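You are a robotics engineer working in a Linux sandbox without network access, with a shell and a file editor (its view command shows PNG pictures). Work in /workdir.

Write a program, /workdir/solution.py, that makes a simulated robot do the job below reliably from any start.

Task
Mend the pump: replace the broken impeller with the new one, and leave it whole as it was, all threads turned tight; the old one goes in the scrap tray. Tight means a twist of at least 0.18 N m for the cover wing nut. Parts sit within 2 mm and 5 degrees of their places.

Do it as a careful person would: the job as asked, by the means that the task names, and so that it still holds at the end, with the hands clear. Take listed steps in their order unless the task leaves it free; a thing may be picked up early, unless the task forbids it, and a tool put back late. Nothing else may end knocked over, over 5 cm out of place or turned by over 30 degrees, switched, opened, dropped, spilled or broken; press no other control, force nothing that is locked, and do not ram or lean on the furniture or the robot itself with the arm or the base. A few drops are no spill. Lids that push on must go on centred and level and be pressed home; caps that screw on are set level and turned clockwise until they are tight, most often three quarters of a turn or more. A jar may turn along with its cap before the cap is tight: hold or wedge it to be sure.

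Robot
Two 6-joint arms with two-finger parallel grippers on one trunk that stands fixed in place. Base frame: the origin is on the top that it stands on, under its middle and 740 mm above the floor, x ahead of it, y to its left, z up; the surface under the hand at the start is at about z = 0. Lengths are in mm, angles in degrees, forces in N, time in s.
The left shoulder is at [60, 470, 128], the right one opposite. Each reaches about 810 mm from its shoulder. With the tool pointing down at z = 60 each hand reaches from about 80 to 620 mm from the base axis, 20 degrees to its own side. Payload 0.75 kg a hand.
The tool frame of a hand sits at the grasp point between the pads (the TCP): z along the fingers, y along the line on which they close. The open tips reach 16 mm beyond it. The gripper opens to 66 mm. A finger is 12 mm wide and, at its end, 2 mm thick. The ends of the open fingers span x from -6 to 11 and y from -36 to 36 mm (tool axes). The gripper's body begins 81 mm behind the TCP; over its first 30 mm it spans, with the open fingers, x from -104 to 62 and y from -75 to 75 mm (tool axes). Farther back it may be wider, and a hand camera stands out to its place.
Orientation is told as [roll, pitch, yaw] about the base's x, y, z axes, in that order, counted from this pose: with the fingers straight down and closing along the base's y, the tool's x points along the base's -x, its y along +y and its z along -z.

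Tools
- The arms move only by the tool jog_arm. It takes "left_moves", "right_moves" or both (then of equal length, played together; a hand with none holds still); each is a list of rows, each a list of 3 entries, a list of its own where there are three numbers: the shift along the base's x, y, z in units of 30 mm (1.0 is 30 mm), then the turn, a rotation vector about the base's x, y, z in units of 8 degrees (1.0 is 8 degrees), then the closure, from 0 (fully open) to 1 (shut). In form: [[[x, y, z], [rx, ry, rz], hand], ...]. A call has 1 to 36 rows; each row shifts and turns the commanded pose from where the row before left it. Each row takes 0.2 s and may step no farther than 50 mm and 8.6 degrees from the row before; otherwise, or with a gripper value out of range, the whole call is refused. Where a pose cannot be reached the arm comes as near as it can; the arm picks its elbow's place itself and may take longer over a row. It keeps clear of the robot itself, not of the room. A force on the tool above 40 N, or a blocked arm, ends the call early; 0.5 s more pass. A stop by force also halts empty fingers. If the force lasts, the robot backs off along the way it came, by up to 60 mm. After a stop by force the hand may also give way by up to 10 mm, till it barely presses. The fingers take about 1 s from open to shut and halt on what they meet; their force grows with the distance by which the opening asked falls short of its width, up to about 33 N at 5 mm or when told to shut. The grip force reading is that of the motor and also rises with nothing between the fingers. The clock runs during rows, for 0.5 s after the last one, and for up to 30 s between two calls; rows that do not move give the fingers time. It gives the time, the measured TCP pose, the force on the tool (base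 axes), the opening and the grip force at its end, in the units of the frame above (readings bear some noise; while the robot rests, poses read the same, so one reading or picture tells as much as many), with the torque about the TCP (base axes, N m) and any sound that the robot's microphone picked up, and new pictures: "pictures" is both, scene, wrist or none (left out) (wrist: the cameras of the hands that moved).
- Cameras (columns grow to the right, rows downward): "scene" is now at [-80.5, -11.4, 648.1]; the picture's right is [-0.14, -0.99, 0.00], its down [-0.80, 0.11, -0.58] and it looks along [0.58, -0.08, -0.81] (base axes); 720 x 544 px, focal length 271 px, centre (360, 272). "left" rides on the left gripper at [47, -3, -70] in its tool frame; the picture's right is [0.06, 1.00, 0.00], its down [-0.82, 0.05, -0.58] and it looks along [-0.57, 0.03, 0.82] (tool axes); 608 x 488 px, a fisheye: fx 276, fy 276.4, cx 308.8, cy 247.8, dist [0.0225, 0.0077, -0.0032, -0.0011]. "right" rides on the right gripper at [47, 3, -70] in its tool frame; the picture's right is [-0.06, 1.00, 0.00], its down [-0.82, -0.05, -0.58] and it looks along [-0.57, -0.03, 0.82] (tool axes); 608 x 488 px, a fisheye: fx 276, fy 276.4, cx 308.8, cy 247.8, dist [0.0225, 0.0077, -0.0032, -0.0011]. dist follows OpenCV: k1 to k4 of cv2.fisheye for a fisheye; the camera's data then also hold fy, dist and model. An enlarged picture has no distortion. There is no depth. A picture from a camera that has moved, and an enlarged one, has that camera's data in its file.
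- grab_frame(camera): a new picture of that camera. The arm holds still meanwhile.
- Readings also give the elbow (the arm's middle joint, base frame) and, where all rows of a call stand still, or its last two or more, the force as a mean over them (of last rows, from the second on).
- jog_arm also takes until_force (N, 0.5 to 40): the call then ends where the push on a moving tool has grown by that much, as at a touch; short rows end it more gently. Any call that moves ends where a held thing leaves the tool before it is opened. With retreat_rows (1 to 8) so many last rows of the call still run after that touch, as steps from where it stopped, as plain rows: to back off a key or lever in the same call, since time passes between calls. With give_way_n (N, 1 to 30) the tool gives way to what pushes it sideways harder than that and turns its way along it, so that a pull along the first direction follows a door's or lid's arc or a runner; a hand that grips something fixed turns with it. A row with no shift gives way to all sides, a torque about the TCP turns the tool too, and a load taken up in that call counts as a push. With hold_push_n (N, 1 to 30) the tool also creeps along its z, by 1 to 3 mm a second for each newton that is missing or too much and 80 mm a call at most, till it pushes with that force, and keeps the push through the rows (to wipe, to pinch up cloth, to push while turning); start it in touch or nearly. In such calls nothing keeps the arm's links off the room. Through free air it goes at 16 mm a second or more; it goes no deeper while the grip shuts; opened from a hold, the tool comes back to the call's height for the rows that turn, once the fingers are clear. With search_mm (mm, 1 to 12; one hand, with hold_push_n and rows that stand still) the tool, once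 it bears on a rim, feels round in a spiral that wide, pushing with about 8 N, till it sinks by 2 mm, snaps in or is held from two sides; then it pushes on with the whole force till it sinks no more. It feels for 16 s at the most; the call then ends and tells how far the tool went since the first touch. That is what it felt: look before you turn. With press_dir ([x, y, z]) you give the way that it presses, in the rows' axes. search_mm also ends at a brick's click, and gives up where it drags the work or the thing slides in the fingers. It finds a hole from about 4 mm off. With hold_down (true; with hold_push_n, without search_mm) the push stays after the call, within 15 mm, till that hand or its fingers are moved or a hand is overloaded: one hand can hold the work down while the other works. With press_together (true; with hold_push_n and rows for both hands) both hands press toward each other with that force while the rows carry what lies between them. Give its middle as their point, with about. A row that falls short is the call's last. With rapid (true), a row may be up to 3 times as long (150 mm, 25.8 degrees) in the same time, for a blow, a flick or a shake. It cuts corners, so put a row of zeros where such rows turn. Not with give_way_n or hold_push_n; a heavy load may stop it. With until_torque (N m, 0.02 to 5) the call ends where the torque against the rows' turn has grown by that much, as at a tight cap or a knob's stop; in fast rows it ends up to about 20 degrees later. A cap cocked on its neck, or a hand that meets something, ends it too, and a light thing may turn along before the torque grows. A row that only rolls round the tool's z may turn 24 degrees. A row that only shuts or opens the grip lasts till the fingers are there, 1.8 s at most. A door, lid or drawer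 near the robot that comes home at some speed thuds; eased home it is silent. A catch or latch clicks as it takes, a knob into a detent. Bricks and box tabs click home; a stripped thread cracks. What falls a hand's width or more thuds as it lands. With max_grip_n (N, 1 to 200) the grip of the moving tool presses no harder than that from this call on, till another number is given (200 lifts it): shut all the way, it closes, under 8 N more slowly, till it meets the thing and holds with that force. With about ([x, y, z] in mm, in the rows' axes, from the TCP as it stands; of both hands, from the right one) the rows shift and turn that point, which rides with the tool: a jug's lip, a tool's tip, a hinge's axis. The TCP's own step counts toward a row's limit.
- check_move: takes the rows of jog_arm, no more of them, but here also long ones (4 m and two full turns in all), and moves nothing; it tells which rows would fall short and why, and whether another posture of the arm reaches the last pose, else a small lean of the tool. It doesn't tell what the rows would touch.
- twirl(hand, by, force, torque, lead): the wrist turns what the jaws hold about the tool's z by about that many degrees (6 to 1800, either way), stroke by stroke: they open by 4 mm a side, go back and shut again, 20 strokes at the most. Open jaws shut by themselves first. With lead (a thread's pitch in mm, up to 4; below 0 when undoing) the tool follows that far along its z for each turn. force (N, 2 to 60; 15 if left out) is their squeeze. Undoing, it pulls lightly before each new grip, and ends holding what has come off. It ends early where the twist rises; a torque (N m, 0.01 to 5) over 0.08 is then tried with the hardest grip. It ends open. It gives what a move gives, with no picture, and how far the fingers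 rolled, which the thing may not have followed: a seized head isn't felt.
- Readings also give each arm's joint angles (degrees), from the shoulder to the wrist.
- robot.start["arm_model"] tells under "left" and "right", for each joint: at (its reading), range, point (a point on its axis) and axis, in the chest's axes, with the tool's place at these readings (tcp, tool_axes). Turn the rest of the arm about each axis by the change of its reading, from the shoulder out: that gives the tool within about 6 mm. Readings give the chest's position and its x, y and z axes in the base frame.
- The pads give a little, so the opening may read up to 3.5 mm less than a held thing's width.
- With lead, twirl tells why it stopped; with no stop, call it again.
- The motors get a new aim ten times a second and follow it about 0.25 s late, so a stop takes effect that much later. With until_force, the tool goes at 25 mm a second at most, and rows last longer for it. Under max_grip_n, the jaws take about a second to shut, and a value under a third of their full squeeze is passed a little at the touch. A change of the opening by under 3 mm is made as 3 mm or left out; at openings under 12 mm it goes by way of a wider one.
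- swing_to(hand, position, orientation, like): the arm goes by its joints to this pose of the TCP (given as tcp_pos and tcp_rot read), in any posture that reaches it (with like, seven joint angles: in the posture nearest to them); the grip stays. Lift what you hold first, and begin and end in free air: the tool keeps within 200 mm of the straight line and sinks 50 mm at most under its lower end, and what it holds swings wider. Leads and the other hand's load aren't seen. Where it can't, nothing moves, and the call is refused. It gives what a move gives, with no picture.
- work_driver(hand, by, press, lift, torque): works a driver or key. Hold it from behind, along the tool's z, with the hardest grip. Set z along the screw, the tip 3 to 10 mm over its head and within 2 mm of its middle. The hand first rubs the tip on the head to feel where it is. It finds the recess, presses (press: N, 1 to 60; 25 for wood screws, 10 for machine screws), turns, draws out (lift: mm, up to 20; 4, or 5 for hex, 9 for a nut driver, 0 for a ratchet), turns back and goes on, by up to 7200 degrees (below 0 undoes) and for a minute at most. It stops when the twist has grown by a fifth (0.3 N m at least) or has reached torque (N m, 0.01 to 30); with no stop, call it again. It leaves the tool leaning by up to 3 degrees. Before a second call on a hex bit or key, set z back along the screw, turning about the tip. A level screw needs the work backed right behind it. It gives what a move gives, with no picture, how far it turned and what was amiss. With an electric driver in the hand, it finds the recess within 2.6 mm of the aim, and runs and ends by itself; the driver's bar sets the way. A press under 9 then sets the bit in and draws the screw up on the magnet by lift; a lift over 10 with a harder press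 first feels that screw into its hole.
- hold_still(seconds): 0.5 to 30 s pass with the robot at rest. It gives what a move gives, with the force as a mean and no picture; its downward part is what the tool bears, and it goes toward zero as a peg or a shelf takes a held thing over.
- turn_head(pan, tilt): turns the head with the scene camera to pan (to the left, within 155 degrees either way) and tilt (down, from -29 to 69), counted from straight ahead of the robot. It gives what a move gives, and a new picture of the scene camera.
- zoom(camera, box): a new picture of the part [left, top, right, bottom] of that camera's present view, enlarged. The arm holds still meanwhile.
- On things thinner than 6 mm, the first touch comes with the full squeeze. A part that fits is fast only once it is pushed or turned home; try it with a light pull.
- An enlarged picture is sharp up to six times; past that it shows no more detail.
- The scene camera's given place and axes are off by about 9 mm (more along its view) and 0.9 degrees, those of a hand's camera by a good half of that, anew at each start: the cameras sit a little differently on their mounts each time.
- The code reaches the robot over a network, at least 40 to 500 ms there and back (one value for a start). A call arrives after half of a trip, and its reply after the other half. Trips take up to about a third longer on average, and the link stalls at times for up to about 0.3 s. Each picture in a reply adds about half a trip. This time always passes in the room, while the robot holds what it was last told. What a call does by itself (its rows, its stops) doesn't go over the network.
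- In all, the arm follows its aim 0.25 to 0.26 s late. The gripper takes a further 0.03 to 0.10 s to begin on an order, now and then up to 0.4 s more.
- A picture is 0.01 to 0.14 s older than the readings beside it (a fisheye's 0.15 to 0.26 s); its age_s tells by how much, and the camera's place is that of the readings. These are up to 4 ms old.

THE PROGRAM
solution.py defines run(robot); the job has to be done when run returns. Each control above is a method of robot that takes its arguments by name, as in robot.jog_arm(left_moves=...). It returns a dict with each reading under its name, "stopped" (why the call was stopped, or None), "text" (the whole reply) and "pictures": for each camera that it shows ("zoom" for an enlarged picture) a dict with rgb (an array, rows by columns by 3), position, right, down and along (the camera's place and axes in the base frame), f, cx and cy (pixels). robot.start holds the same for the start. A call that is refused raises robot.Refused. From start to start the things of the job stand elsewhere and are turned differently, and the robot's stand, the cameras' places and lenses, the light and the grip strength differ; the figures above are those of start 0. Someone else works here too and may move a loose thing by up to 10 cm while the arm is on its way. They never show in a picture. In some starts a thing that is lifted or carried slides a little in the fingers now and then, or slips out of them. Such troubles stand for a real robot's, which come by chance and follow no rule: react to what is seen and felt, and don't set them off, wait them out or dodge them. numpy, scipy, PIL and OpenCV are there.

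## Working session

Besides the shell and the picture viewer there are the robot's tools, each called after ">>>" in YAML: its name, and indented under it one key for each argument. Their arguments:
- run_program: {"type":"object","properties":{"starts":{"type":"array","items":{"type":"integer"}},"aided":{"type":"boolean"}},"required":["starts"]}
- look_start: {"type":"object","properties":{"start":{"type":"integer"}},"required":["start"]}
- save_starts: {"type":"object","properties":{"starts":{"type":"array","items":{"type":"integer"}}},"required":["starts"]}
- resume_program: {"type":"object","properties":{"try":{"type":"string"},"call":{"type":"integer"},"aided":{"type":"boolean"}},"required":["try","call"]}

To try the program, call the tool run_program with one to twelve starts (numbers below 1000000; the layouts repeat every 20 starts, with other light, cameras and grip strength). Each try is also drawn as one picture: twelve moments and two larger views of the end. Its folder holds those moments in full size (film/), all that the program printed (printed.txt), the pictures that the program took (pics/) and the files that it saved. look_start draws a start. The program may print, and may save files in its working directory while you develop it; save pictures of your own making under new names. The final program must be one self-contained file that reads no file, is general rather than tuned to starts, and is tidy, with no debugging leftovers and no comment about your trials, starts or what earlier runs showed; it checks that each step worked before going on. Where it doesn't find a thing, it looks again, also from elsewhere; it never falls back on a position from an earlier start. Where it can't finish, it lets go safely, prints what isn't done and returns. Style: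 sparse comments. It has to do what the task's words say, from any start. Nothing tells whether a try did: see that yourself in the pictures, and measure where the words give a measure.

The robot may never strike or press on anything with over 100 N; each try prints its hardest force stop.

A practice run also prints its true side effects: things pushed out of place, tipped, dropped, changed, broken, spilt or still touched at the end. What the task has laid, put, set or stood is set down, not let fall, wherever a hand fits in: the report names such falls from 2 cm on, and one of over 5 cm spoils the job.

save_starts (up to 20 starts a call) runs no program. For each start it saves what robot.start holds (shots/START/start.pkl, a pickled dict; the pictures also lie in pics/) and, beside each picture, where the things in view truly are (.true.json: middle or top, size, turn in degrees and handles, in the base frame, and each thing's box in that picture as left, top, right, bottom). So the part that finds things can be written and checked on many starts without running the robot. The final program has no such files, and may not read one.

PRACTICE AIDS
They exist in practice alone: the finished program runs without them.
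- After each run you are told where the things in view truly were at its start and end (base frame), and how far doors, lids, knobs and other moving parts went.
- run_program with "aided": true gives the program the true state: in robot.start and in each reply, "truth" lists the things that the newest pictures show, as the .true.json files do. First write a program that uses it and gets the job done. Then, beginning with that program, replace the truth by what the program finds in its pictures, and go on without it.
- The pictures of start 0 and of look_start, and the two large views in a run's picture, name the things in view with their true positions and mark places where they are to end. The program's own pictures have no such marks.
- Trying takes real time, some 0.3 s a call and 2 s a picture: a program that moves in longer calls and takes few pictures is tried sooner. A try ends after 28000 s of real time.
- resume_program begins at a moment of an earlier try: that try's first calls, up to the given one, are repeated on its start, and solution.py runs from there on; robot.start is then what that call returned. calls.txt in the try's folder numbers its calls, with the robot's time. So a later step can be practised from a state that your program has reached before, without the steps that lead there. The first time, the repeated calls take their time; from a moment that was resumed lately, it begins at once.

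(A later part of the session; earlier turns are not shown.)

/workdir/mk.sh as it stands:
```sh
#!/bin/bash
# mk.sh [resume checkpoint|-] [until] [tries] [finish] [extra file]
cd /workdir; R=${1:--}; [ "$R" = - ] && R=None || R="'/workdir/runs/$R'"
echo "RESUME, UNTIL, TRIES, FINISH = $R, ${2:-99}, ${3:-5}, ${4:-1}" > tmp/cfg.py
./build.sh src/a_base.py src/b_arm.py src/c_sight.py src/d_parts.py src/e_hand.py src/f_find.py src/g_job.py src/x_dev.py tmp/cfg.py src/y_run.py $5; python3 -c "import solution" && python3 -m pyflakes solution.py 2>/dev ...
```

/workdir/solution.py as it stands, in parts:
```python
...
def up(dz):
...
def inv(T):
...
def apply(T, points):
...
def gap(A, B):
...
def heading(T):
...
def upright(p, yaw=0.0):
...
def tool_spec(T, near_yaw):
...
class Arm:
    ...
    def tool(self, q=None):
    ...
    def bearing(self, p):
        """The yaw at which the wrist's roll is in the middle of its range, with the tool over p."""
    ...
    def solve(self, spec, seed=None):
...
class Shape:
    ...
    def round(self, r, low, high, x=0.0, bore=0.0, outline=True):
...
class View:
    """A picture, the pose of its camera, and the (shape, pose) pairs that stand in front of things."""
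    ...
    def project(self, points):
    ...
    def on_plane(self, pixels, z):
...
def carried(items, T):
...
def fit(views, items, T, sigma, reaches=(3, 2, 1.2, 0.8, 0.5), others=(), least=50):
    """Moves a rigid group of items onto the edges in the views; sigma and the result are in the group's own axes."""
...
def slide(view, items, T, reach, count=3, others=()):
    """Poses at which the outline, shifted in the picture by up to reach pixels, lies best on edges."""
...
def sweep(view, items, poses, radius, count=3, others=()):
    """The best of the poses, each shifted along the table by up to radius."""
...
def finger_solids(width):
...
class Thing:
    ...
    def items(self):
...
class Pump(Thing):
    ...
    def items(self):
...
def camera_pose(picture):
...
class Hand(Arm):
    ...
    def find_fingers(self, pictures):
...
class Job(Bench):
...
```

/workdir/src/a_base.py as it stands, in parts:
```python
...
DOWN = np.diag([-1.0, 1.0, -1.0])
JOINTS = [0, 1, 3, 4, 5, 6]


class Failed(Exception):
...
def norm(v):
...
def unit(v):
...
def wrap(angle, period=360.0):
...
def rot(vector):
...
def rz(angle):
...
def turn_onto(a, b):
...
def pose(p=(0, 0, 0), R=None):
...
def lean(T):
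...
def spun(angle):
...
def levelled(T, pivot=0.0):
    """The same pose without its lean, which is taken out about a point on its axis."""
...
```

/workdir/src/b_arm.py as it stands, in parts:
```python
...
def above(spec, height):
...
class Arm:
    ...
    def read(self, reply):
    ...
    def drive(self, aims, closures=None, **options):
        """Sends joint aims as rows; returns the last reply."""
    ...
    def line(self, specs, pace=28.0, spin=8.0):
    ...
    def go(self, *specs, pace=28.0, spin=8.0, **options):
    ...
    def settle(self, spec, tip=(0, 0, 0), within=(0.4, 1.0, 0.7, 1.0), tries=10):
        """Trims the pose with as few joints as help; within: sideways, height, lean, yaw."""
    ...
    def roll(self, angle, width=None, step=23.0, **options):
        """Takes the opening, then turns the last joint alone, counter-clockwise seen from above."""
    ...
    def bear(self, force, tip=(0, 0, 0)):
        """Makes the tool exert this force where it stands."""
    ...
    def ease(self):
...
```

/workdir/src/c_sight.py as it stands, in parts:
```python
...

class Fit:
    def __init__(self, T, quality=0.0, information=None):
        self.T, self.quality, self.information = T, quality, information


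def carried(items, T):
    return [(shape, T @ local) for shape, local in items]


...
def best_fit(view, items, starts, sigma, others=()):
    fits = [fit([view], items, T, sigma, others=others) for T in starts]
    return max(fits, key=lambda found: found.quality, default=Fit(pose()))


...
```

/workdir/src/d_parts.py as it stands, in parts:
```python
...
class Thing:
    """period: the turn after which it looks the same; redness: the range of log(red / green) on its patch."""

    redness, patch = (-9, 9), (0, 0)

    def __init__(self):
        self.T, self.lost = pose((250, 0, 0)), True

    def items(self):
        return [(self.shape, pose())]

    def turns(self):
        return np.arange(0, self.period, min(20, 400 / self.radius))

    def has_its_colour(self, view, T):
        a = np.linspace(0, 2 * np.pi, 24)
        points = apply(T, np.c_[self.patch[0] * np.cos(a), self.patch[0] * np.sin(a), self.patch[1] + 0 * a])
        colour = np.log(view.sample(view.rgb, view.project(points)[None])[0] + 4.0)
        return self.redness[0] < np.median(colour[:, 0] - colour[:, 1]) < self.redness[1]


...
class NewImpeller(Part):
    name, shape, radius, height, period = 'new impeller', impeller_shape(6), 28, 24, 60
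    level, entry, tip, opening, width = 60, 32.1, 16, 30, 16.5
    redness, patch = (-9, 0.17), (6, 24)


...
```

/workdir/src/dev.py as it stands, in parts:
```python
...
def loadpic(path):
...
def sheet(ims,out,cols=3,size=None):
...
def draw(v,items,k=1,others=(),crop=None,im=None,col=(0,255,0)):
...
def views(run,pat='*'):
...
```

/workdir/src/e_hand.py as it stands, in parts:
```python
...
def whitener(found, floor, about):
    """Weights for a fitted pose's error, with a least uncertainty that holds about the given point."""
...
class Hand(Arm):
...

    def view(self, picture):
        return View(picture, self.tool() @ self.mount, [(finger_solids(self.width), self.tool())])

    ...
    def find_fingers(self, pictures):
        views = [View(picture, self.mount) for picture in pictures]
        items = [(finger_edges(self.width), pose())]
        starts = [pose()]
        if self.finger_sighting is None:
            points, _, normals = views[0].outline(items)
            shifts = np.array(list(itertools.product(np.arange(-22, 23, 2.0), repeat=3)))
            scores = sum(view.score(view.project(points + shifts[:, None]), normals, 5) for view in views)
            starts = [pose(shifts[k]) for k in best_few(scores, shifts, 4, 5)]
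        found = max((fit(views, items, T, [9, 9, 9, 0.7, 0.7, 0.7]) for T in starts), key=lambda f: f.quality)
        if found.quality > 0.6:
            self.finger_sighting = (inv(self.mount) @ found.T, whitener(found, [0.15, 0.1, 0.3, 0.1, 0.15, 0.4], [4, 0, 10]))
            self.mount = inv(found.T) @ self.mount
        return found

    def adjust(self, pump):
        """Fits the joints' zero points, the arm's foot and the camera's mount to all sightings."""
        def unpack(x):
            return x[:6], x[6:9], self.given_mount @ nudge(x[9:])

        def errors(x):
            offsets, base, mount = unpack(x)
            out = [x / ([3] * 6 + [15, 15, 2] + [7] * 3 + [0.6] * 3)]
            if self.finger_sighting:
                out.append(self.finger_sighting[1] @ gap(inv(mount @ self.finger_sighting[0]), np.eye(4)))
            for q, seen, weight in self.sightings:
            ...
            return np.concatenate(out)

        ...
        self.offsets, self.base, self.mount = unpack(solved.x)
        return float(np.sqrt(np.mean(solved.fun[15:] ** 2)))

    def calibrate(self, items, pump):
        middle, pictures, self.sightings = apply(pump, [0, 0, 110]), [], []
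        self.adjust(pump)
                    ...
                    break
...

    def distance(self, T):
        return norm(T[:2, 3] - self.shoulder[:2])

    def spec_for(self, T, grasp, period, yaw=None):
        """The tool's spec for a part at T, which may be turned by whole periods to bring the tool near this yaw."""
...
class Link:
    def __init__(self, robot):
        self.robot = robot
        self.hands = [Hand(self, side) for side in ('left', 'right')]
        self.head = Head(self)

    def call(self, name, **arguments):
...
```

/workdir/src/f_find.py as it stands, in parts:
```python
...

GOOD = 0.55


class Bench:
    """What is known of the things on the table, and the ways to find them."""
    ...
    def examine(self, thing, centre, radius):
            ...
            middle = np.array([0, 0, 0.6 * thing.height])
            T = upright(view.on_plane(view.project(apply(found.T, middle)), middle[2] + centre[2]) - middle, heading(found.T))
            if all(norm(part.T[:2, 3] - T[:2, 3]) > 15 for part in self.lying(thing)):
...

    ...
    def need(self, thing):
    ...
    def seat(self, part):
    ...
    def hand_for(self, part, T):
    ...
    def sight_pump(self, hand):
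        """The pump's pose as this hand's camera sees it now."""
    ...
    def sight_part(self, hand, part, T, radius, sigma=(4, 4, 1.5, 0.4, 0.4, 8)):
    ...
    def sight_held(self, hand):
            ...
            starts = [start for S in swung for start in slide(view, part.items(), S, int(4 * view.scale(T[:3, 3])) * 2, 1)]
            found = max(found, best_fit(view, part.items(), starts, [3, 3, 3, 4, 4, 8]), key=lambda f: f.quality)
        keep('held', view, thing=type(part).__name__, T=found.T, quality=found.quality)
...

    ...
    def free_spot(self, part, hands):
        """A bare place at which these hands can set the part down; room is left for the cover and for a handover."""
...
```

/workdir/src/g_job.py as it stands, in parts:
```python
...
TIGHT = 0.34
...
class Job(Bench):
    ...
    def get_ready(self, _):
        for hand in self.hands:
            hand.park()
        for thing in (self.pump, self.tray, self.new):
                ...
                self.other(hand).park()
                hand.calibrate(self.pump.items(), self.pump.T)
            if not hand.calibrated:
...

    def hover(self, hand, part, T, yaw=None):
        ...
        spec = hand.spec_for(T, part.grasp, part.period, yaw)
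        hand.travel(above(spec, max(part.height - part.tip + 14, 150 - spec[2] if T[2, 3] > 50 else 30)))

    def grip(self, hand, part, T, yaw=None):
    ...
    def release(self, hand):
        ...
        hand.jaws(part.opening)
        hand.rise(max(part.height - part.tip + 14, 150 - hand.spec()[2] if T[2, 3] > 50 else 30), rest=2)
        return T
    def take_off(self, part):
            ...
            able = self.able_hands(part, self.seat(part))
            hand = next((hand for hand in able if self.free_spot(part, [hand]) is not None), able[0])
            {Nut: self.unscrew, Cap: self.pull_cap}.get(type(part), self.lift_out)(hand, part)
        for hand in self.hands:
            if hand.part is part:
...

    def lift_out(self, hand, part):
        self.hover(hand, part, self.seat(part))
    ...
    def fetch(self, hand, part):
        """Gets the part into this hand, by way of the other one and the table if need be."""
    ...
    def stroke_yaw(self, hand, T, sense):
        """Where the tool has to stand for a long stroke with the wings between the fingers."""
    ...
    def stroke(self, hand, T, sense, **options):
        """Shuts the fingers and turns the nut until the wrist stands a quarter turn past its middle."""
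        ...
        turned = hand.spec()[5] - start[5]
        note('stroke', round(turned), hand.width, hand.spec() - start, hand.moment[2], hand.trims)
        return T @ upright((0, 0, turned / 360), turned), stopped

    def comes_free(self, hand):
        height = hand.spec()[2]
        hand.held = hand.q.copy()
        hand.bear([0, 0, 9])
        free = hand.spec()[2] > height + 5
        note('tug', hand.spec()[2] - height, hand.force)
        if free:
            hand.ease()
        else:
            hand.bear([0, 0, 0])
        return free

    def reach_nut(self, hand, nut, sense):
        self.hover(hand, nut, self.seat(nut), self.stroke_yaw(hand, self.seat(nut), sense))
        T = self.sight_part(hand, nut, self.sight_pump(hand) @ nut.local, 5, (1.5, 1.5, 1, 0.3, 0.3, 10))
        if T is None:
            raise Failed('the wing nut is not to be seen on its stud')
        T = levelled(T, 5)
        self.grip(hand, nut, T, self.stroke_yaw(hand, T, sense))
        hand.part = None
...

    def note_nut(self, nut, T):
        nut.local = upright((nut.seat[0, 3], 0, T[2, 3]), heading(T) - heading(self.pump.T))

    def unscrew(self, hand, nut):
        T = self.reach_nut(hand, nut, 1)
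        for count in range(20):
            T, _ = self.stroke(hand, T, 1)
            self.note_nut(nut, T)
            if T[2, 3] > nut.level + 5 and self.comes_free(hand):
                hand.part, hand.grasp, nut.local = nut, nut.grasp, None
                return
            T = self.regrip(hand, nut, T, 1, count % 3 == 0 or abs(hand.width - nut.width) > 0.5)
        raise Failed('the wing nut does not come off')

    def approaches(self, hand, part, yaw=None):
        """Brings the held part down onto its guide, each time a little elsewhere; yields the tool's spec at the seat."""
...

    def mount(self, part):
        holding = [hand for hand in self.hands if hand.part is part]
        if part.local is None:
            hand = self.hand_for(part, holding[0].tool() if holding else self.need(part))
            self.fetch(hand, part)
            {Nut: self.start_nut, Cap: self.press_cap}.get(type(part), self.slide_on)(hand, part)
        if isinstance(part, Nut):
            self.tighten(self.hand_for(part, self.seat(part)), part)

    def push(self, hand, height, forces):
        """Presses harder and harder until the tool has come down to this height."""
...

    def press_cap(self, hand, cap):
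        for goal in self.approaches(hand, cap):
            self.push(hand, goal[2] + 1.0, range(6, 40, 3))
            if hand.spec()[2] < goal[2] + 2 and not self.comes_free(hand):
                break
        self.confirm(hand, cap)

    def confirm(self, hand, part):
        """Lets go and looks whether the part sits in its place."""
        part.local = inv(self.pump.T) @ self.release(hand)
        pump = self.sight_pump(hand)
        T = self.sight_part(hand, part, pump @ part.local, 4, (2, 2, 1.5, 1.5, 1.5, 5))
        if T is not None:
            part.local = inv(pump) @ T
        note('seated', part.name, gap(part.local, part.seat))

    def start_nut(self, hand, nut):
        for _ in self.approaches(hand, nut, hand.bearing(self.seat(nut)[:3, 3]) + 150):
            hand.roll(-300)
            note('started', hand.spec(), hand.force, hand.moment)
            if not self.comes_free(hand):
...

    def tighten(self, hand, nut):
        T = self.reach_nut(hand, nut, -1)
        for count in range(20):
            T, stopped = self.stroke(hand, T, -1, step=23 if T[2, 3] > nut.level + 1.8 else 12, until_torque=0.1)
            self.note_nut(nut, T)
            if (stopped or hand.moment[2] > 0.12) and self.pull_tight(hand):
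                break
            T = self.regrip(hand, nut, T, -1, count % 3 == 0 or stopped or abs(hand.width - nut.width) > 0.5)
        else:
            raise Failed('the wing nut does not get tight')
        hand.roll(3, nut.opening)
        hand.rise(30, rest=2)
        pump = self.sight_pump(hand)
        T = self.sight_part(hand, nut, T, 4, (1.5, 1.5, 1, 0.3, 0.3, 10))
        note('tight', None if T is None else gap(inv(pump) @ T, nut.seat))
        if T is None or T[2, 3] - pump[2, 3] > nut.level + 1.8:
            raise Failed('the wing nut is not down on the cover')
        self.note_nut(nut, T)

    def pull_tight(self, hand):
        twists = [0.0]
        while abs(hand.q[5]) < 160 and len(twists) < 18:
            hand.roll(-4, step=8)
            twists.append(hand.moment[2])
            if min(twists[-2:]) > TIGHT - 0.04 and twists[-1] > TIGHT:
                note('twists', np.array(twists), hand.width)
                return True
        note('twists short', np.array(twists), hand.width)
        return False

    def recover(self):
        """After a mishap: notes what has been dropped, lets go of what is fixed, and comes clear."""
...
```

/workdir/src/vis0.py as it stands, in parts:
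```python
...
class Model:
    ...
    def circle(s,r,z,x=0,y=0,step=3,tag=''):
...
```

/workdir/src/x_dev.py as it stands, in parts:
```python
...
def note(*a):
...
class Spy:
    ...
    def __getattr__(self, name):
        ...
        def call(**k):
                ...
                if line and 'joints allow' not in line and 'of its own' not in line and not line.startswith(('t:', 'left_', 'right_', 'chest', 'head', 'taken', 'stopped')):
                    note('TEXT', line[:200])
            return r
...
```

```bash
cd /workdir; cat > tmp/c1.py <<'E'
import sys,time;sys.path.insert(0,'src');sys.path.insert(0,'.')
from dev import *
import solution as S
from solution import *
S.keep=lambda tag,view,**k:None;S.note=print
class R:
    def __init__(s,k): s.start=pickle.load(open('shots/%d/start.pkl'%k,'rb'))
def load(run,k,side):
    j=Job(R(k));h=j.hands[side=='right'];out=[]
    for p in sorted(glob.glob('runs/%s/pics/*_%s.png'%(run,side)))[1:9]:
        pic=loadpic(p);T=camera_pose(pic)@inv(h.given_mount);sp=tool_spec(T,h.bearing(T[:3,3]));q=h.solve(sp);out.append((q,pic))
    return j,h,out
if __name__=='__main__':
  for run,k,p,yaw in (('022_start5',5,None,-97),):
    v=views(run,'examine')[0];T=v.extra['T'];m=np.array([0,0,87.]);pump=upright(v.on_plane(v.project(apply(T,m)),87)-m,heading(T));print(pump[:3,3])
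    for side in ('left','right'):
        j,h,shots=load(run,k,side);h.find_fingers([s[1] for s in shots]);items=j.pump.items();ims=[]
        for q,pic in shots:
            view=View(pic,h.tool(q)@h.mount,[(finger_solids(66),h.tool(q))]);res=[]
            for name,f in (('slide',lambda:slide(view,items,pump,76,5)),('sweep',lambda:sweep(view,items,[pump],48,5))):
                t=time.time();st=f();t1=time.time()
                fs=[fit([view],items,T,[30,30,30,6,6,6],(6,4,3,2,1.2,.8,.5)) for T in st];b=max(fs,key=lambda f:f.quality)
                b2=fit([view],items,b.T,[30,30,30,6,6,6],(6,4,3,2,1.2,.8,.5))
                res.append('%s %s -> %.2f %s %.1f %.1f'%(name,np.round([f.quality for f in fs],2),b2.quality,gap(b2.T@up(100),pump@up(100)).round(),t1-t,time.time()-t1))
            print(side,*res);ims.append(draw(view,carried(items,b2.T)))
        sheet(ims,'tmp/a_%s.jpg'%side,4,450)
E
python3 tmp/c1.py
```

```text
[355.85  61.44   0.  ]
left slide [0.38 0.32 0.28 0.41 0.26] -> 0.60 [-22. -26.   2.  -4.  -1.  -1.] 0.4 0.4 sweep [0.85 0.2  0.19 0.2  0.18] -> 0.85 [-21. -26.  -1.  -1.  -1.  -1.] 0.3 0.5
left slide [0.67 0.33 0.63 0.26 0.36] -> 0.89 [-23. -25.  -1.  -1.  -0.  -1.] 0.5 0.4 sweep [0.89 0.18 0.18 0.24 0.18] -> 0.89 [-23. -25.  -1.  -1.  -0.  -1.] 0.3 0.4
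left slide [0.3  0.33 0.3  0.3  0.33] -> 0.37 [-21. -18.   8.  -3.  10.  -0.] 0.3 0.5 sweep [0.84 0.28 0.2  0.22 0.19] -> 0.84 [-21. -24.   2.  -2.  -1.  -1.] 0.3 0.5
left slide [0.63 0.34 0.3  0.34 0.33] -> 0.83 [-21. -27.   3.  -1.  -1.  -1.] 0.5 0.5 sweep [0.83 0.27 0.27 0.17 0.17] -> 0.83 [-21. -27.   3.  -1.  -1.  -1.] 0.2 0.4
left slide [0.45 0.4  0.28 0.26 0.23] -> 0.89 [-21. -26.  -1.  -1.  -1.  -1.] 0.5 0.5 sweep [0.89 0.2  0.19 0.18 0.19] -> 0.89 [-21. -26.  -1.  -1.  -1.  -1.] 0.3 0.5
left slide [0.6  0.24 0.27 0.36 0.26] -> 0.63 [-19. -25.  -1.  -7.  -1.  -1.] 0.4 0.6 sweep [0.91 0.23 0.25 0.16 0.21] -> 0.91 [-20. -25.  -0.  -1.  -1.  -0.] 0.3 0.5
left slide [0.31 0.37 0.3  0.31 0.28] -> 0.39 [-18. -17.  -9.  -5.   2.  -1.] 0.6 0.5 sweep [0.87 0.22 0.22 0.16 0.21] -> 0.87 [-22. -24.   0.  -1.  -0.  -1.] 0.3 0.5
left slide [0.39 0.33 0.35 0.29 0.34] -> 0.47 [-20. -27.  -7.  -5.   1.  -2.] 0.3 0.4 sweep [0.89 0.29 0.22 0.22 0.2 ] -> 0.89 [-21. -25.   0.  -1.  -0.  -1.] 0.2 0.4
right slide [0.31 0.32 0.38 0.33 0.32] -> 0.42 [ -6. -31. -10. -12.  -2.  -0.] 0.4 0.6 sweep [0.47 0.32 0.26 0.29 0.2 ] -> 0.84 [ -8. -27.  -4.  -4.  -3.   3.] 0.3 0.5
right slide [0.34 0.3  0.29 0.37 0.27] -> 0.43 [-11. -28.  -9.  -5.   5.   1.] 0.5 0.5 sweep [0.33 0.37 0.29 0.2  0.18] -> 0.81 [-10. -28.  -9.  -4.  -3.   3.] 0.2 0.5
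right slide [0.44 0.46 0.29 0.27 0.25] -> 0.86 [ -8. -26.  -1.  -4.  -3.   3.] 0.5 0.4 sweep [0.39 0.22 0.17 0.24 0.19] -> 0.86 [ -8. -26.  -1.  -4.  -3.   3.] 0.2 0.4
right slide [0.38 0.39 0.32 0.3  0.39] -> 0.55 [ -5. -29.  -9.  -3.  -2.   2.] 0.3 0.4 sweep [0.5  0.35 0.35 0.32 0.22] -> 0.50 [ -7. -28.  -4.  -4.  -3.  -2.] 0.3 0.5
right slide [0.38 0.36 0.48 0.33 0.3 ] -> 0.51 [ -7. -29.  -9. -10.  -2.   2.] 0.5 0.5 sweep [0.44 0.33 0.24 0.26 0.23] -> 0.85 [ -8. -26.  -3.  -3.  -3.   3.] 0.3 0.5
right slide [0.4  0.84 0.31 0.34 0.29] -> 0.83 [ -7. -25.   2.  -4.  -3.   2.] 0.4 0.5 sweep [0.83 0.29 0.19 0.23 0.2 ] -> 0.83 [ -7. -25.   2.  -4.  -3.   2.] 0.2 0.5
right slide [0.38 0.42 0.37 0.42 0.3 ] -> 0.43 [ -9. -27.  -6. -10.  -1.   3.] 0.4 0.4 sweep [0.82 0.5  0.26 0.23 0.21] -> 0.82 [-10. -25.  -6.  -3.  -2.   3.] 0.3 0.5
right slide [0.88 0.41 0.38 0.35 0.3 ] -> 0.88 [-11. -26.  -8.  -3.  -2.   3.] 0.5 0.4 sweep [0.5  0.44 0.29 0.26 0.29] -> 0.88 [-11. -26.  -8.  -3.  -2.   3.] 0.3 0.5
```

```bash
cd /workdir; python3 - <<'E'
s=open('src/e_hand.py').read()
a=s.index('    def calibrate(');b=s.index('    def distance(')
s=s[:a]+'''    def circle(self, middle):
        """Pictures of a point from several sides, each with the joint angles at which it was taken."""
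        bearing, shots = self.bearing(middle), []
        for yaw, out, aside, height in ((0, 0, 0, 105), (-65, 0, 14, 95), (-130, -6, -8, 95), (-40, -16, 0, 130),
                                        (20, 12, 0, 85), (65, 0, -14, 95), (130, -6, 8, 95), (90, -8, 14, 100)):
            axis = rz(bearing) @ rot([aside, out, 0]) @ [0, 0, 1]
            for back in np.arange(0, 0.5, 0.04):
                d = unit(axis - back * rz(bearing)[:, 0])
                spec = tool_spec(pose(middle + height * d, turn_onto([0, 0, 1], d) @ rz(bearing + yaw) @ DOWN), bearing + yaw)
                if self.reaches(spec, 12):
                    break
            self.go(spec, spin=18, rest=2)
            shots.append((self.link.call('grab_frame', camera=self.side)['pictures'][self.side], self.q))
        return shots

    def sight(self, shot, items, pump, radius):
        view, sigma, reaches = self.view(*shot), [30, 30, 30, 6, 6, 6], (6, 4, 3, 2, 1.2, 0.8, 0.5)
        fits = [fit([view], items, pump, sigma, reaches)]
        if fits[0].quality < 0.75:
            starts = sweep(view, items, [pump @ spun(angle) for angle in (0, -4, 4)], radius, 4)
            fits += [fit([view], items, T, sigma, reaches) for T in starts]
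            for _ in range(2):
                fits = [fit([view], items, found.T, sigma, reaches) for found in sorted(fits, key=quality)[-3:]]
        found = max(fits, key=quality)
        note(self.side, 'cal', round(found.quality, 2), gap(found.T @ up(100), pump @ up(100)))
        return found.quality, (shot[1], inv(view.T) @ found.T, whitener(found, [0.25] * 3 + [0.1] * 3, [0, 0, 100]))

    def calibrate(self, items, pump, shots):
        self.sightings, best = [], 0.0
        self.find_fingers([picture for picture, _ in shots])
        self.adjust(pump)
        for shot in shots:
            merit, sighting = self.sight(shot, items, pump, 50)
            if merit > best:
                best, self.sightings = merit, [sighting]
            if best > 0.78:
                break
        for _ in range(2 * (best > GOOD)):
            self.adjust(pump)
            seen = [self.sight(shot, items, pump, 12) for shot in shots]
            self.sightings = [sighting for merit, sighting in seen if merit > max(GOOD, 0.8 * best)]
        misfit = self.adjust(pump)
        note(self.side, 'misfit', misfit, self.offsets, self.base, gap(inv(self.given_mount) @ self.mount, np.eye(4)))
        self.calibrated = len(self.sightings) >= 5 and misfit < 2.5 and self.finger_sighting is not None

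'''+s[b:]
s=s.replace('''    def view(self, picture):
        return View(picture, self.tool() @ self.mount, [(finger_solids(self.width), self.tool())])''','''    def view(self, picture, q=None):
        return View(picture, self.tool(q) @ self.mount, [(finger_solids(self.width), self.tool(q))])''')
s=s.replace("for T in starts), key=lambda f: f.quality)\n        if found.quality > 0.6:","for T in starts), key=quality)\n        note(self.side, 'fingers', found.quality)\n        if found.quality > GOOD:")
s=s.replace("return float(np.sqrt(np.mean(solved.fun[15:] ** 2)))","return norm(solved.fun[15:]) / np.sqrt(max(len(solved.fun) - 15, 1))")
open('src/e_hand.py','w').write(s)
c=open('src/c_sight.py').read()
c=c.replace("def carried(","def quality(found):\n    return found.quality\n\n\ndef carried(")
c=c.replace("key=lambda found: found.quality","key=quality").replace("key=lambda f: f.quality","key=quality")
c=c.replace("class Fit:\n    def __init__(self, T, quality=0.0, information=None):\n        self.T, self.quality, self.information = T, quality, information","class Fit:\n    def __init__(self, T, share=0.0, information=None):\n        self.T, self.quality, self.information = T, share, information")
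open('src/c_sight.py','w').write(c)
f=open('src/f_find.py').read()
f=f.replace("GOOD = 0.55\n\n\n","\n").replace("key=lambda f: f.quality","key=quality")
f=f.replace("middle[2] + centre[2]) - middle","middle[2] + thing.floor) - middle")
open('src/f_find.py','w').write(f)
a=open('src/a_base.py').read().replace("JOINTS = [0, 1, 3, 4, 5, 6]\n","JOINTS = [0, 1, 3, 4, 5, 6]\nGOOD = 0.55\n");open('src/a_base.py','w').write(a)
d=open('src/d_parts.py').read().replace("    redness, patch = (-9, 9), (0, 0)\n","    redness, patch, floor = (-9, 9), (0, 0), 0\n").replace("    redness, patch = (-9, 0.17), (6, 24)\n","    redness, patch, floor = (-9, 0.17), (6, 24), 3\n")
open('src/d_parts.py','w').write(d)
g=open('src/g_job.py').read().replace("hand.calibrate(self.pump.items(), self.pump.T)","hand.calibrate(self.pump.items(), self.pump.T, hand.circle(apply(self.pump.T, [0, 0, 110])))")
open('src/g_job.py','w').write(g)
E
./mk.sh; cat > tmp/c2.py <<'E'
import sys;sys.path.insert(0,'tmp')
from c1 import *
for run,k in (('022_start5',5),('022_start3',3)):
    v=views(run,'examine')[0];T=v.extra['T'];m=np.array([0,0,87.]);pump=upright(v.on_plane(v.project(apply(T,m)),87)-m,heading(T));print(pump[:3,3])
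    for side in ('left','right'):
        j,h,shots=load(run,k,side);t=time.time();S.note=lambda *a:print(*a) if 'cal' not in a else print(a[2],end=' ');h.calibrate(j.pump.items(),pump,[(p,q) for q,p in shots]);print(h.calibrated,time.time()-t)
E
python3 tmp/c2.py
```

```text
[355.85  61.44   0.  ]
left fingers 0.9173177083333334
0.85 0.85 0.89 0.84 0.83 0.89 0.91 0.87 0.89 0.84 0.89 0.84 0.83 0.89 0.91 0.87 0.89 Traceback (most recent call last):
  File "/workdir/tmp/c2.py", line 6, in <module>
    j,h,shots=load(run,k,side);t=time.time();S.note=lambda *a:print(*a) if 'cal' not in a else print(a[2],end=' ');h.calibrate(j.pump.items(),pump,[(p,q) for q,p in shots]);print(h.calibrated,time.time()-t)
                                                                                                                   ~~~~~~~~~~~^^^^^^^^^^^^^^^^^^^^^^^^^^^^^^^^^^^^^^^^^^^^^^
  File "/workdir/solution.py", line 939, in calibrate
    note(self.side, 'misfit', misfit, self.offsets, self.base, gap(inv(self.given_mount) @ self.mount, np.eye(4)))
    ~~~~^^^^^^^^^^^^^^^^^^^^^^^^^^^^^^^^^^^^^^^^^^^^^^^^^^^^^^^^^^^^^^^^^^^^^^^^^^^^^^^^^^^^^^^^^^^^^^^^^^^^^^^^^^
  File "/workdir/tmp/c2.py", line 6, in <lambda>
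    j,h,shots=load(run,k,side);t=time.time();S.note=lambda *a:print(*a) if 'cal' not in a else print(a[2],end=' ');h.calibrate(j.pump.items(),pump,[(p,q) for q,p in shots]);print(h.calibrated,time.time()-t)
                                                                           ^^^^^^^^^^^^^^
ValueError: The truth value of an array with more than one element is ambiguous. Use a.any() or a.all()
```

```bash
cd /workdir; sed -i "s/if 'cal' not in a else/if a[1]!='cal' else/" tmp/c2.py; python3 tmp/c2.py
```

```text
[355.85  61.44   0.  ]
left fingers 0.9173177083333334
0.85 0.85 0.89 0.84 0.83 0.89 0.91 0.87 0.89 0.84 0.89 0.84 0.83 0.89 0.91 0.87 0.89 left misfit 0.9574993565480553 [ 0.68 -0.13  0.06 -0.22  1.52  1.37] [29.98 20.7  -0.59] [ 2.    2.27  8.72  0.06 -0.3  -0.07]
True 8.047191858291626
right fingers 0.8756377551020408
0.84 0.84 0.81 0.86 0.83 0.85 0.83 0.82 0.88 0.84 0.81 0.86 0.83 0.85 0.83 0.82 0.88 right misfit 0.930063470166066 [-1.65  0.11 -0.35  3.49 -1.68  2.29] [ 5.63 16.58  0.8 ] [-4.31  0.29  0.66  0.64  0.08  0.1 ]
True 7.5784406661987305
[258.69  -0.66   0.  ]
left fingers 0.8928571428571429
0.83 0.83 0.93 0.86 0.87 0.85 0.84 0.88 0.88 0.84 0.92 0.86 0.87 0.85 0.84 0.87 0.88 left misfit 1.6735886000136313 [ 0.1   0.01 -0.07 -1.63  0.11  0.1 ] [-12.21   8.23  -1.1 ] [ 8.97 -2.74 -4.68 -0.   -0.35  0.06]
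True 7.195703506469727
right fingers 0.8488520408163265
0.82 0.82 0.86 0.81 0.81 0.86 0.86 0.81 0.85 0.82 0.86 0.81 0.8 0.86 0.86 0.81 0.85 right misfit 1.0862198756997232 [ 0.97 -0.23  0.03 -0.33 -2.63  3.04] [-8.82  6.17  0.71] [-3.05 -1.45  1.88  0.33 -0.25 -0.19]
True 7.747425079345703
```

```bash
cd /workdir; python3 - <<'E'
g=open('src/g_job.py').read()
def rep(a,b,cnt=1):
    global g
    assert a in g,a
    g=g.replace(a,b)
def func(name,new,nxt):
    global g
    a=g.index('    def %s('%name);b=g.index('    def %s('%nxt);g=g[:a]+new+'\n'+g[b:]
rep("150 - spec[2] if T[2, 3] > 50 else 30","168 - spec[2] if T[2, 3] > 50 else 30")
rep("150 - hand.spec()[2] if T[2, 3] > 50 else 30","164 - hand.spec()[2] if T[2, 3] > 50 else 30")
func('regrip','''    def sight_nut(self, hand, nut, T):
        """Finds a nut on its stud; the pump is taken to have moved along with it."""
        seen = self.sight_part(hand, nut, T, 6, (1.5, 1.5, 1, 0.3, 0.3, 10))
        if seen is None:
            raise Failed('the wing nut is not to be seen on its stud')
        seen = levelled(seen, 5)
        self.pump.T = pose((seen[:3, 3] - apply(self.pump.T, nut.seat[:3, 3])) * [1, 1, 0]) @ self.pump.T
        self.note_nut(nut, seen)
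        return seen

    def regrip(self, hand, nut, T, sense):
        hand.roll(self.stroke_yaw(hand, T, sense) - hand.spec()[5], nut.opening)
        T, yaw = self.sight_nut(hand, nut, T), hand.spec()[5]
        yaw += wrap(heading(T) - yaw, 180)
        yaw += 180 * sense * (abs(yaw - hand.bearing(T[:3, 3])) > 165)
        hand.settle(hand.spec_for(T, nut.grasp, 1, yaw), within=(1.1, 1.3, 1.5, 6), tries=4)
        return T
''','stroke')
func('comes_free','''    def comes_free(self, hand):
        """Pulls lightly; what follows is lifted on."""
        start = hand.spec()
        hand.held = hand.q.copy()
        for height in (5, 12):
            hand.go(above(start, height), pace=3, learn=False)
            note('tug', height, hand.spec()[2] - start[2], hand.force)
            if hand.spec()[2] < start[2] + 0.45 * height:
                hand.held = hand.solve(start)
                hand.drive([hand.held])
                return False
        return True
''','reach_nut')
func('reach_nut','''    def reach_nut(self, hand, nut, sense):
        self.hover(hand, nut, self.seat(nut), self.stroke_yaw(hand, self.seat(nut), sense))
        T = self.sight_nut(hand, nut, self.sight_pump(hand) @ nut.local)
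        self.grip(hand, nut, T, self.stroke_yaw(hand, T, sense))
        hand.part = None
        return T
''','note_nut')
func('unscrew','''    def unscrew(self, hand, nut):
        T = self.reach_nut(hand, nut, 1)
        for _ in range(20):
            T, _ = self.stroke(hand, T, 1)
            self.note_nut(nut, T)
            if T[2, 3] > nut.level + 5.2 and self.comes_free(hand):
                hand.part, hand.grasp, nut.local = nut, nut.grasp, None
                return
            T = self.regrip(hand, nut, T, 1)
        raise Failed('the wing nut does not come off')
''','approaches')
func('mount','''    def mount(self, part):
        if isinstance(part, Nut) and part.local is not None:
            return self.tighten(self.hand_for(part, self.seat(part)), part)
        if part.local is not None and not any(hand.part is part for hand in self.hands):
            self.lift_out(self.hand_for(part, self.seat(part)), part)
        holding = [hand for hand in self.hands if hand.part is part]
        hand = self.hand_for(part, holding[0].tool() if holding else self.need(part))
        self.fetch(hand, part)
        {Nut: self.screw_on, Cap: self.press_cap}.get(type(part), self.slide_on)(hand, part)
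''','push')
func('press_cap','''    def press_cap(self, hand, cap):
        for goal in self.approaches(hand, cap):
            if self.push(hand, goal[2] + 4, (5, 8)) and self.snap_home(hand):
                break
        self.confirm(hand, cap)

    def snap_home(self, hand):
        self.link.heard, hand.held = '', hand.q.copy()
        try:
            for force in range(8, 50, 3):
                hand.bear([0, 0, -force])
                note('press', force, hand.spec(), hand.force, hand.width)
                if 'snap' in self.link.heard or 'click' in self.link.heard:
                    break
        except Stopped:
            pass
        hand.ease()
        return not self.comes_free(hand)
''','confirm')
func('confirm','''    def confirm(self, hand, part):
        """Lets go and looks whether the part sits in its place."""
        part.local = inv(self.pump.T) @ self.release(hand)
        pump = self.sight_pump(hand)
        T = self.sight_part(hand, part, pump @ part.local, 4, (2, 2, 1.5, 1.5, 1.5, 5))
        if T is None:
            raise Failed('the %s is not to be seen in its place' % part.name)
        part.local = inv(pump) @ T
        note('seated', part.name, gap(part.local, part.seat), wrap(heading(part.local), part.period))
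        if norm(gap(part.local, part.seat)[:3]) > 1.8 or lean(part.local) > 3 or abs(wrap(heading(part.local), part.period)) > 4:
            raise Failed('the %s does not sit in its place' % part.name)
        part.local = part.seat @ spun(heading(part.local))
''','start_nut')
func('start_nut','''    def screw_on(self, hand, nut):
        for goal in self.approaches(hand, nut, hand.bearing(self.seat(nut)[:3, 3]) + 150):
            hand.roll(-300)
            note('started', hand.spec() - goal, hand.force, hand.moment)
            if not self.comes_free(hand):
                break
        self.note_nut(nut, hand.tool() @ hand.grasp)
        self.release(hand)
        self.tighten(hand, nut)
''','tighten')
func('tighten','''    def tighten(self, hand, nut):
        T = self.reach_nut(hand, nut, -1)
        for _ in range(20):
            near = T[2, 3] < nut.level + 2
            T, stopped = self.stroke(hand, T, -1, step=8 if near else 23, until_torque=0.1 if near else 0.2)
            self.note_nut(nut, T)
            if (stopped or hand.moment[2] > 0.13) and self.pull_tight(hand):
                break
            T = self.regrip(hand, nut, T, -1)
        else:
            raise Failed('the wing nut does not get tight')
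        hand.roll(3, nut.opening)
        hand.rise(35, rest=2)
        self.sight_nut(hand, nut, T)
        rise = nut.local[2, 3] - self.sight_pump(hand)[2, 3] - nut.level
        note('tight', rise, heading(nut.local))
        if rise > 1.8:
            raise Failed('the wing nut is not down on the cover')
''','pull_tight')
func('pull_tight','''    def pull_tight(self, hand):
        """Turns on in small steps while the twist shows that the nut bears on the cover."""
        twists = [0.0]
        while abs(hand.q[5]) < 160 and len(twists) < 18 and (len(twists) < 5 or max(twists[-3:]) > 0.13):
            hand.roll(-4, step=8)
            twists.append(hand.moment[2])
            if min(twists[-2:]) > TIGHT - 0.04 and twists[-1] > TIGHT:
                note('twists', np.array(twists), hand.width)
                return True
        note('twists short', np.array(twists), hand.width)
        return False
''','recover')
rep("note('stroke', round(turned), hand.width, hand.spec() - start, hand.moment[2], hand.trims)","note('stroke', round(turned), hand.width, (hand.spec() - start)[:5], hand.moment[2], hand.trims, 'z', T[2, 3] - 110)")
open('src/g_job.py','w').write(g)
s=open('src/e_hand.py').read()
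s=s.replace("        self.robot = robot\n","        self.robot, self.heard = robot, ''\n")
s=s.replace("        for hand in self.hands:\n            if hand.side + '_tcp_pos' in reply:","        self.heard += str(reply.get('heard') or '')\n        for hand in self.hands:\n            if hand.side + '_tcp_pos' in reply:")
open('src/e_hand.py','w').write(s)
x=open('src/x_dev.py').read().replace("note('TEXT', line[:200])","note('TEXT', line[:200], r.get('heard'))");open('src/x_dev.py','w').write(x)
E
grep -rn "heard" runs/0[01]*/printed.txt runs/0[012]*/log.txt | head -5; ./mk.sh - 99 3 1
```

```text
runs/022_start3/log.txt:354:[271 467] TEXT heard: pop
runs/022_start3/log.txt:625:[478 728] TEXT heard: snap
```

```bash
cd /workdir; python3 - <<'E'
g=open('src/g_job.py').read()
def rep(a,b,cnt=1):
    global g
    assert a in g,a
    g=g.replace(a,b)
def func(name,new,nxt):
    global g
    a=g.index('    def %s('%name);b=g.index('    def %s('%nxt);g=g[:a]+new+'\n'+g[b:]
rep("""            hand = next((hand for hand in able if self.free_spot(part, [hand]) is not None), able[0])
            {Nut: self.unscrew, Cap: self.pull_cap}.get(type(part), self.lift_out)(hand, part)
""","""            self.detach(next((hand for hand in able if self.free_spot(part, [hand]) is not None), able[0]), part)
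""")
rep("    def lift_out(","""    def detach(self, hand, part):
        {Nut: self.unscrew, Cap: self.pull_cap}.get(type(part), self.lift_out)(hand, part)

    def lift_out(""")
func('mount','''    def mount(self, part):
        if part.local is not None:
            hand = self.hand_for(part, self.seat(part))
            if isinstance(part, Nut):
                return self.tighten(hand, part)
            self.hover(hand, part, self.seat(part))
            if self.sits(hand, part):
                return None
            self.detach(hand, part)
        holding = [hand for hand in self.hands if hand.part is part]
        hand = self.hand_for(part, holding[0].tool() if holding else self.need(part))
        self.fetch(hand, part)
        return {Nut: self.screw_on, Cap: self.press_cap}.get(type(part), self.slide_on)(hand, part)
''','push')
func('confirm','''    def confirm(self, hand, part):
        part.local = inv(self.pump.T) @ self.release(hand)
        if not self.sits(hand, part):
            raise Failed('the %s does not sit in its place' % part.name)

    def sits(self, hand, part):
        pump = self.sight_pump(hand)
        T = self.sight_part(hand, part, pump @ part.local, 4, (2, 2, 1.5, 1.5, 1.5, 5))
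        if T is None:
            raise Failed('the %s is not to be seen in its place' % part.name)
        part.local = inv(pump) @ T
        note('seated', part.name, gap(part.local, part.seat), wrap(heading(part.local), part.period))
        if norm(gap(part.local, part.seat)[:3]) > 1.8 or lean(part.local) > 3 or abs(wrap(heading(part.local), part.period)) > 4:
            return False
        part.local = part.seat @ spun(heading(part.local))
        return True
''','screw_on')
open('src/g_job.py','w').write(g)
s=open('src/e_hand.py').read()
s=s.replace("self.heard += str(reply.get('heard') or '')","self.heard += reply['text'].partition('heard:')[2].partition('\\n')[0]")
open('src/e_hand.py','w').write(s)
E
./mk.sh - 99 3 1
```

```text
(no output)
```

>>> run_program:
  starts: [5,6]

```text
start 5: the program ran to its end; ended at 732 s after 437 calls; force stops 1, the hardest at 44 N; side effects: none; picture: runs/023_start5/film.png
truly, at the start (base frame, mm): drain pump middle [347.0, 42.0, 59.0], turned -97.0 degrees; new impeller middle [395.0, -167.0, 16.0], turned -93.0 degrees; pump cover middle [338.0, 43.0, 125.0], turned -97.0 degrees; cover wing nut middle [345.0, 103.0, 120.0], turned -97.0 degrees; cover wing nut middle [331.0, -16.0, 120.0], turned -97.0 degrees; scrap tray top [340.0, 240.0, 4.0], turned -104.0 degrees; scrap tray middle [340.0, 240.0, 18.0], turned -104.0 degrees; blue parts tray middle [348.0, -215.0, 8.0], turned -93.0 degrees; drain pump leaflet middle [591.0, 1.0, 133.0], turned -90.0 degrees; yellow t-shirt middle [436.0, 487.0, 34.0], its own corners (two of the hem, then the upper outer ends) [[437.0, 418.0, 2.0], [437.0, 474.0, 1.0], [530.0, 515.0, 1.0], [355.0, 428.0, 5.0]], the middle of its top edge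 [442.0, 578.0, 2.0], 21% lying open
truly, at the end (base frame, mm): drain pump middle [416.0, 39.0, 59.0], turned -99.0 degrees; new impeller middle [446.0, -233.0, 16.0], turned -90.0 degrees; lint screen middle [129.0, 30.0, 12.0], turned -85.0 degrees; pump cover middle [176.0, 168.0, 20.0], turned -153.0 degrees; shaft cap middle [407.0, 40.0, 91.0], turned -99.0 degrees; cover wing nut middle [48.0, 139.0, 10.0], turned -90.0 degrees; cover wing nut middle [214.0, -229.0, 10.0], turned 57.0 degrees; broken impeller middle [407.0, 40.0, 72.0], turned -101.0 degrees; scrap tray top [340.0, 240.0, 4.0], turned -104.0 degrees; scrap tray middle [340.0, 240.0, 18.0], turned -104.0 degrees; blue parts tray middle [405.0, -290.0, 8.0], turned -87.0 degrees; yellow t-shirt middle [436.0, 487.0, 34.0], its own corners (two of the hem, then the upper outer ends) [[437.0, 418.0, 2.0], [437.0, 474.0, 1.0], [530.0, 515.0, 1.0], [355.0, 428.0, 5.0]], the middle of its top edge [442.0, 578.0, 2.0], 21% lying open
Trouble: the wing nut is not to be seen on its stud
Trouble: the pump is not where it was
Trouble: the left arm is held back
Trouble: the left arm is held back
Trouble: the holding hand is not on the rim
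Trouble: stopped in row 36 (right hand): the force on the tool passed its limit at 44 N (the readings are from after the stop); the commanded pose is now the measured one
Trouble: the holding hand is not on the rim
Not done: take off the red cap

start 6: the program ran to its end; ended at 329 s after 190 calls; force stops 0; side effects: none; picture: runs/023_start6/film.png
truly, at the start (base frame, mm): drain pump middle [334.0, -55.0, 59.0], turned -109.0 degrees; new impeller middle [325.0, -250.0, 16.0], turned -90.0 degrees; pump cover middle [325.0, -52.0, 125.0], turned -109.0 degrees; cover wing nut middle [345.0, 4.0, 120.0], turned -109.0 degrees; cover wing nut middle [306.0, -109.0, 120.0], turned -109.0 degrees; scrap tray top [308.0, 183.0, 4.0], turned -119.0 degrees; scrap tray middle [308.0, 183.0, 18.0], turned -119.0 degrees; blue parts tray middle [280.0, -300.0, 8.0], turned -90.0 degrees; drain pump leaflet middle [545.0, -89.0, 133.0], turned -88.0 degrees; yellow t-shirt middle [387.0, 436.0, 34.0], its own corners (two of the hem, then the upper outer ends) [[387.0, 367.0, 2.0], [387.0, 424.0, 1.0], [480.0, 465.0, 1.0], [305.0, 377.0, 5.0]], the middle of its top edge [392.0, 527.0, 2.0], 21% lying open
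truly, at the end (base frame, mm): drain pump middle [335.0, -52.0, 59.0], turned -108.0 degrees; new impeller middle [325.0, -250.0, 16.0], turned -90.0 degrees; pump cover middle [326.0, -49.0, 125.0], turned -108.0 degrees; cover wing nut middle [438.0, -6.0, 8.0], turned -96.0 degrees; cover wing nut middle [308.0, -106.0, 120.0], turned -108.0 degrees; scrap tray top [308.0, 183.0, 4.0], turned -119.0 degrees; blue parts tray middle [280.0, -300.0, 8.0], turned -90.0 degrees; yellow t-shirt middle [387.0, 436.0, 34.0], its own corners (two of the hem, then the upper outer ends) [[387.0, 367.0, 2.0], [387.0, 424.0, 1.0], [480.0, 465.0, 1.0], [305.0, 377.0, 5.0]], the middle of its top edge [392.0, 527.0, 2.0], 21% lying open; scrap tray middle [308.0, 183.0, 18.0], turned -119.0 degrees; drain pump leaflet middle [545.0, -89.0, 133.0], turned -88.0 degrees
Trouble: the left arm is held back
Trouble: the wing nut is not to be seen on its stud
Trouble: the wing nut is not to be seen on its stud
Not done: take off the wing nut
```

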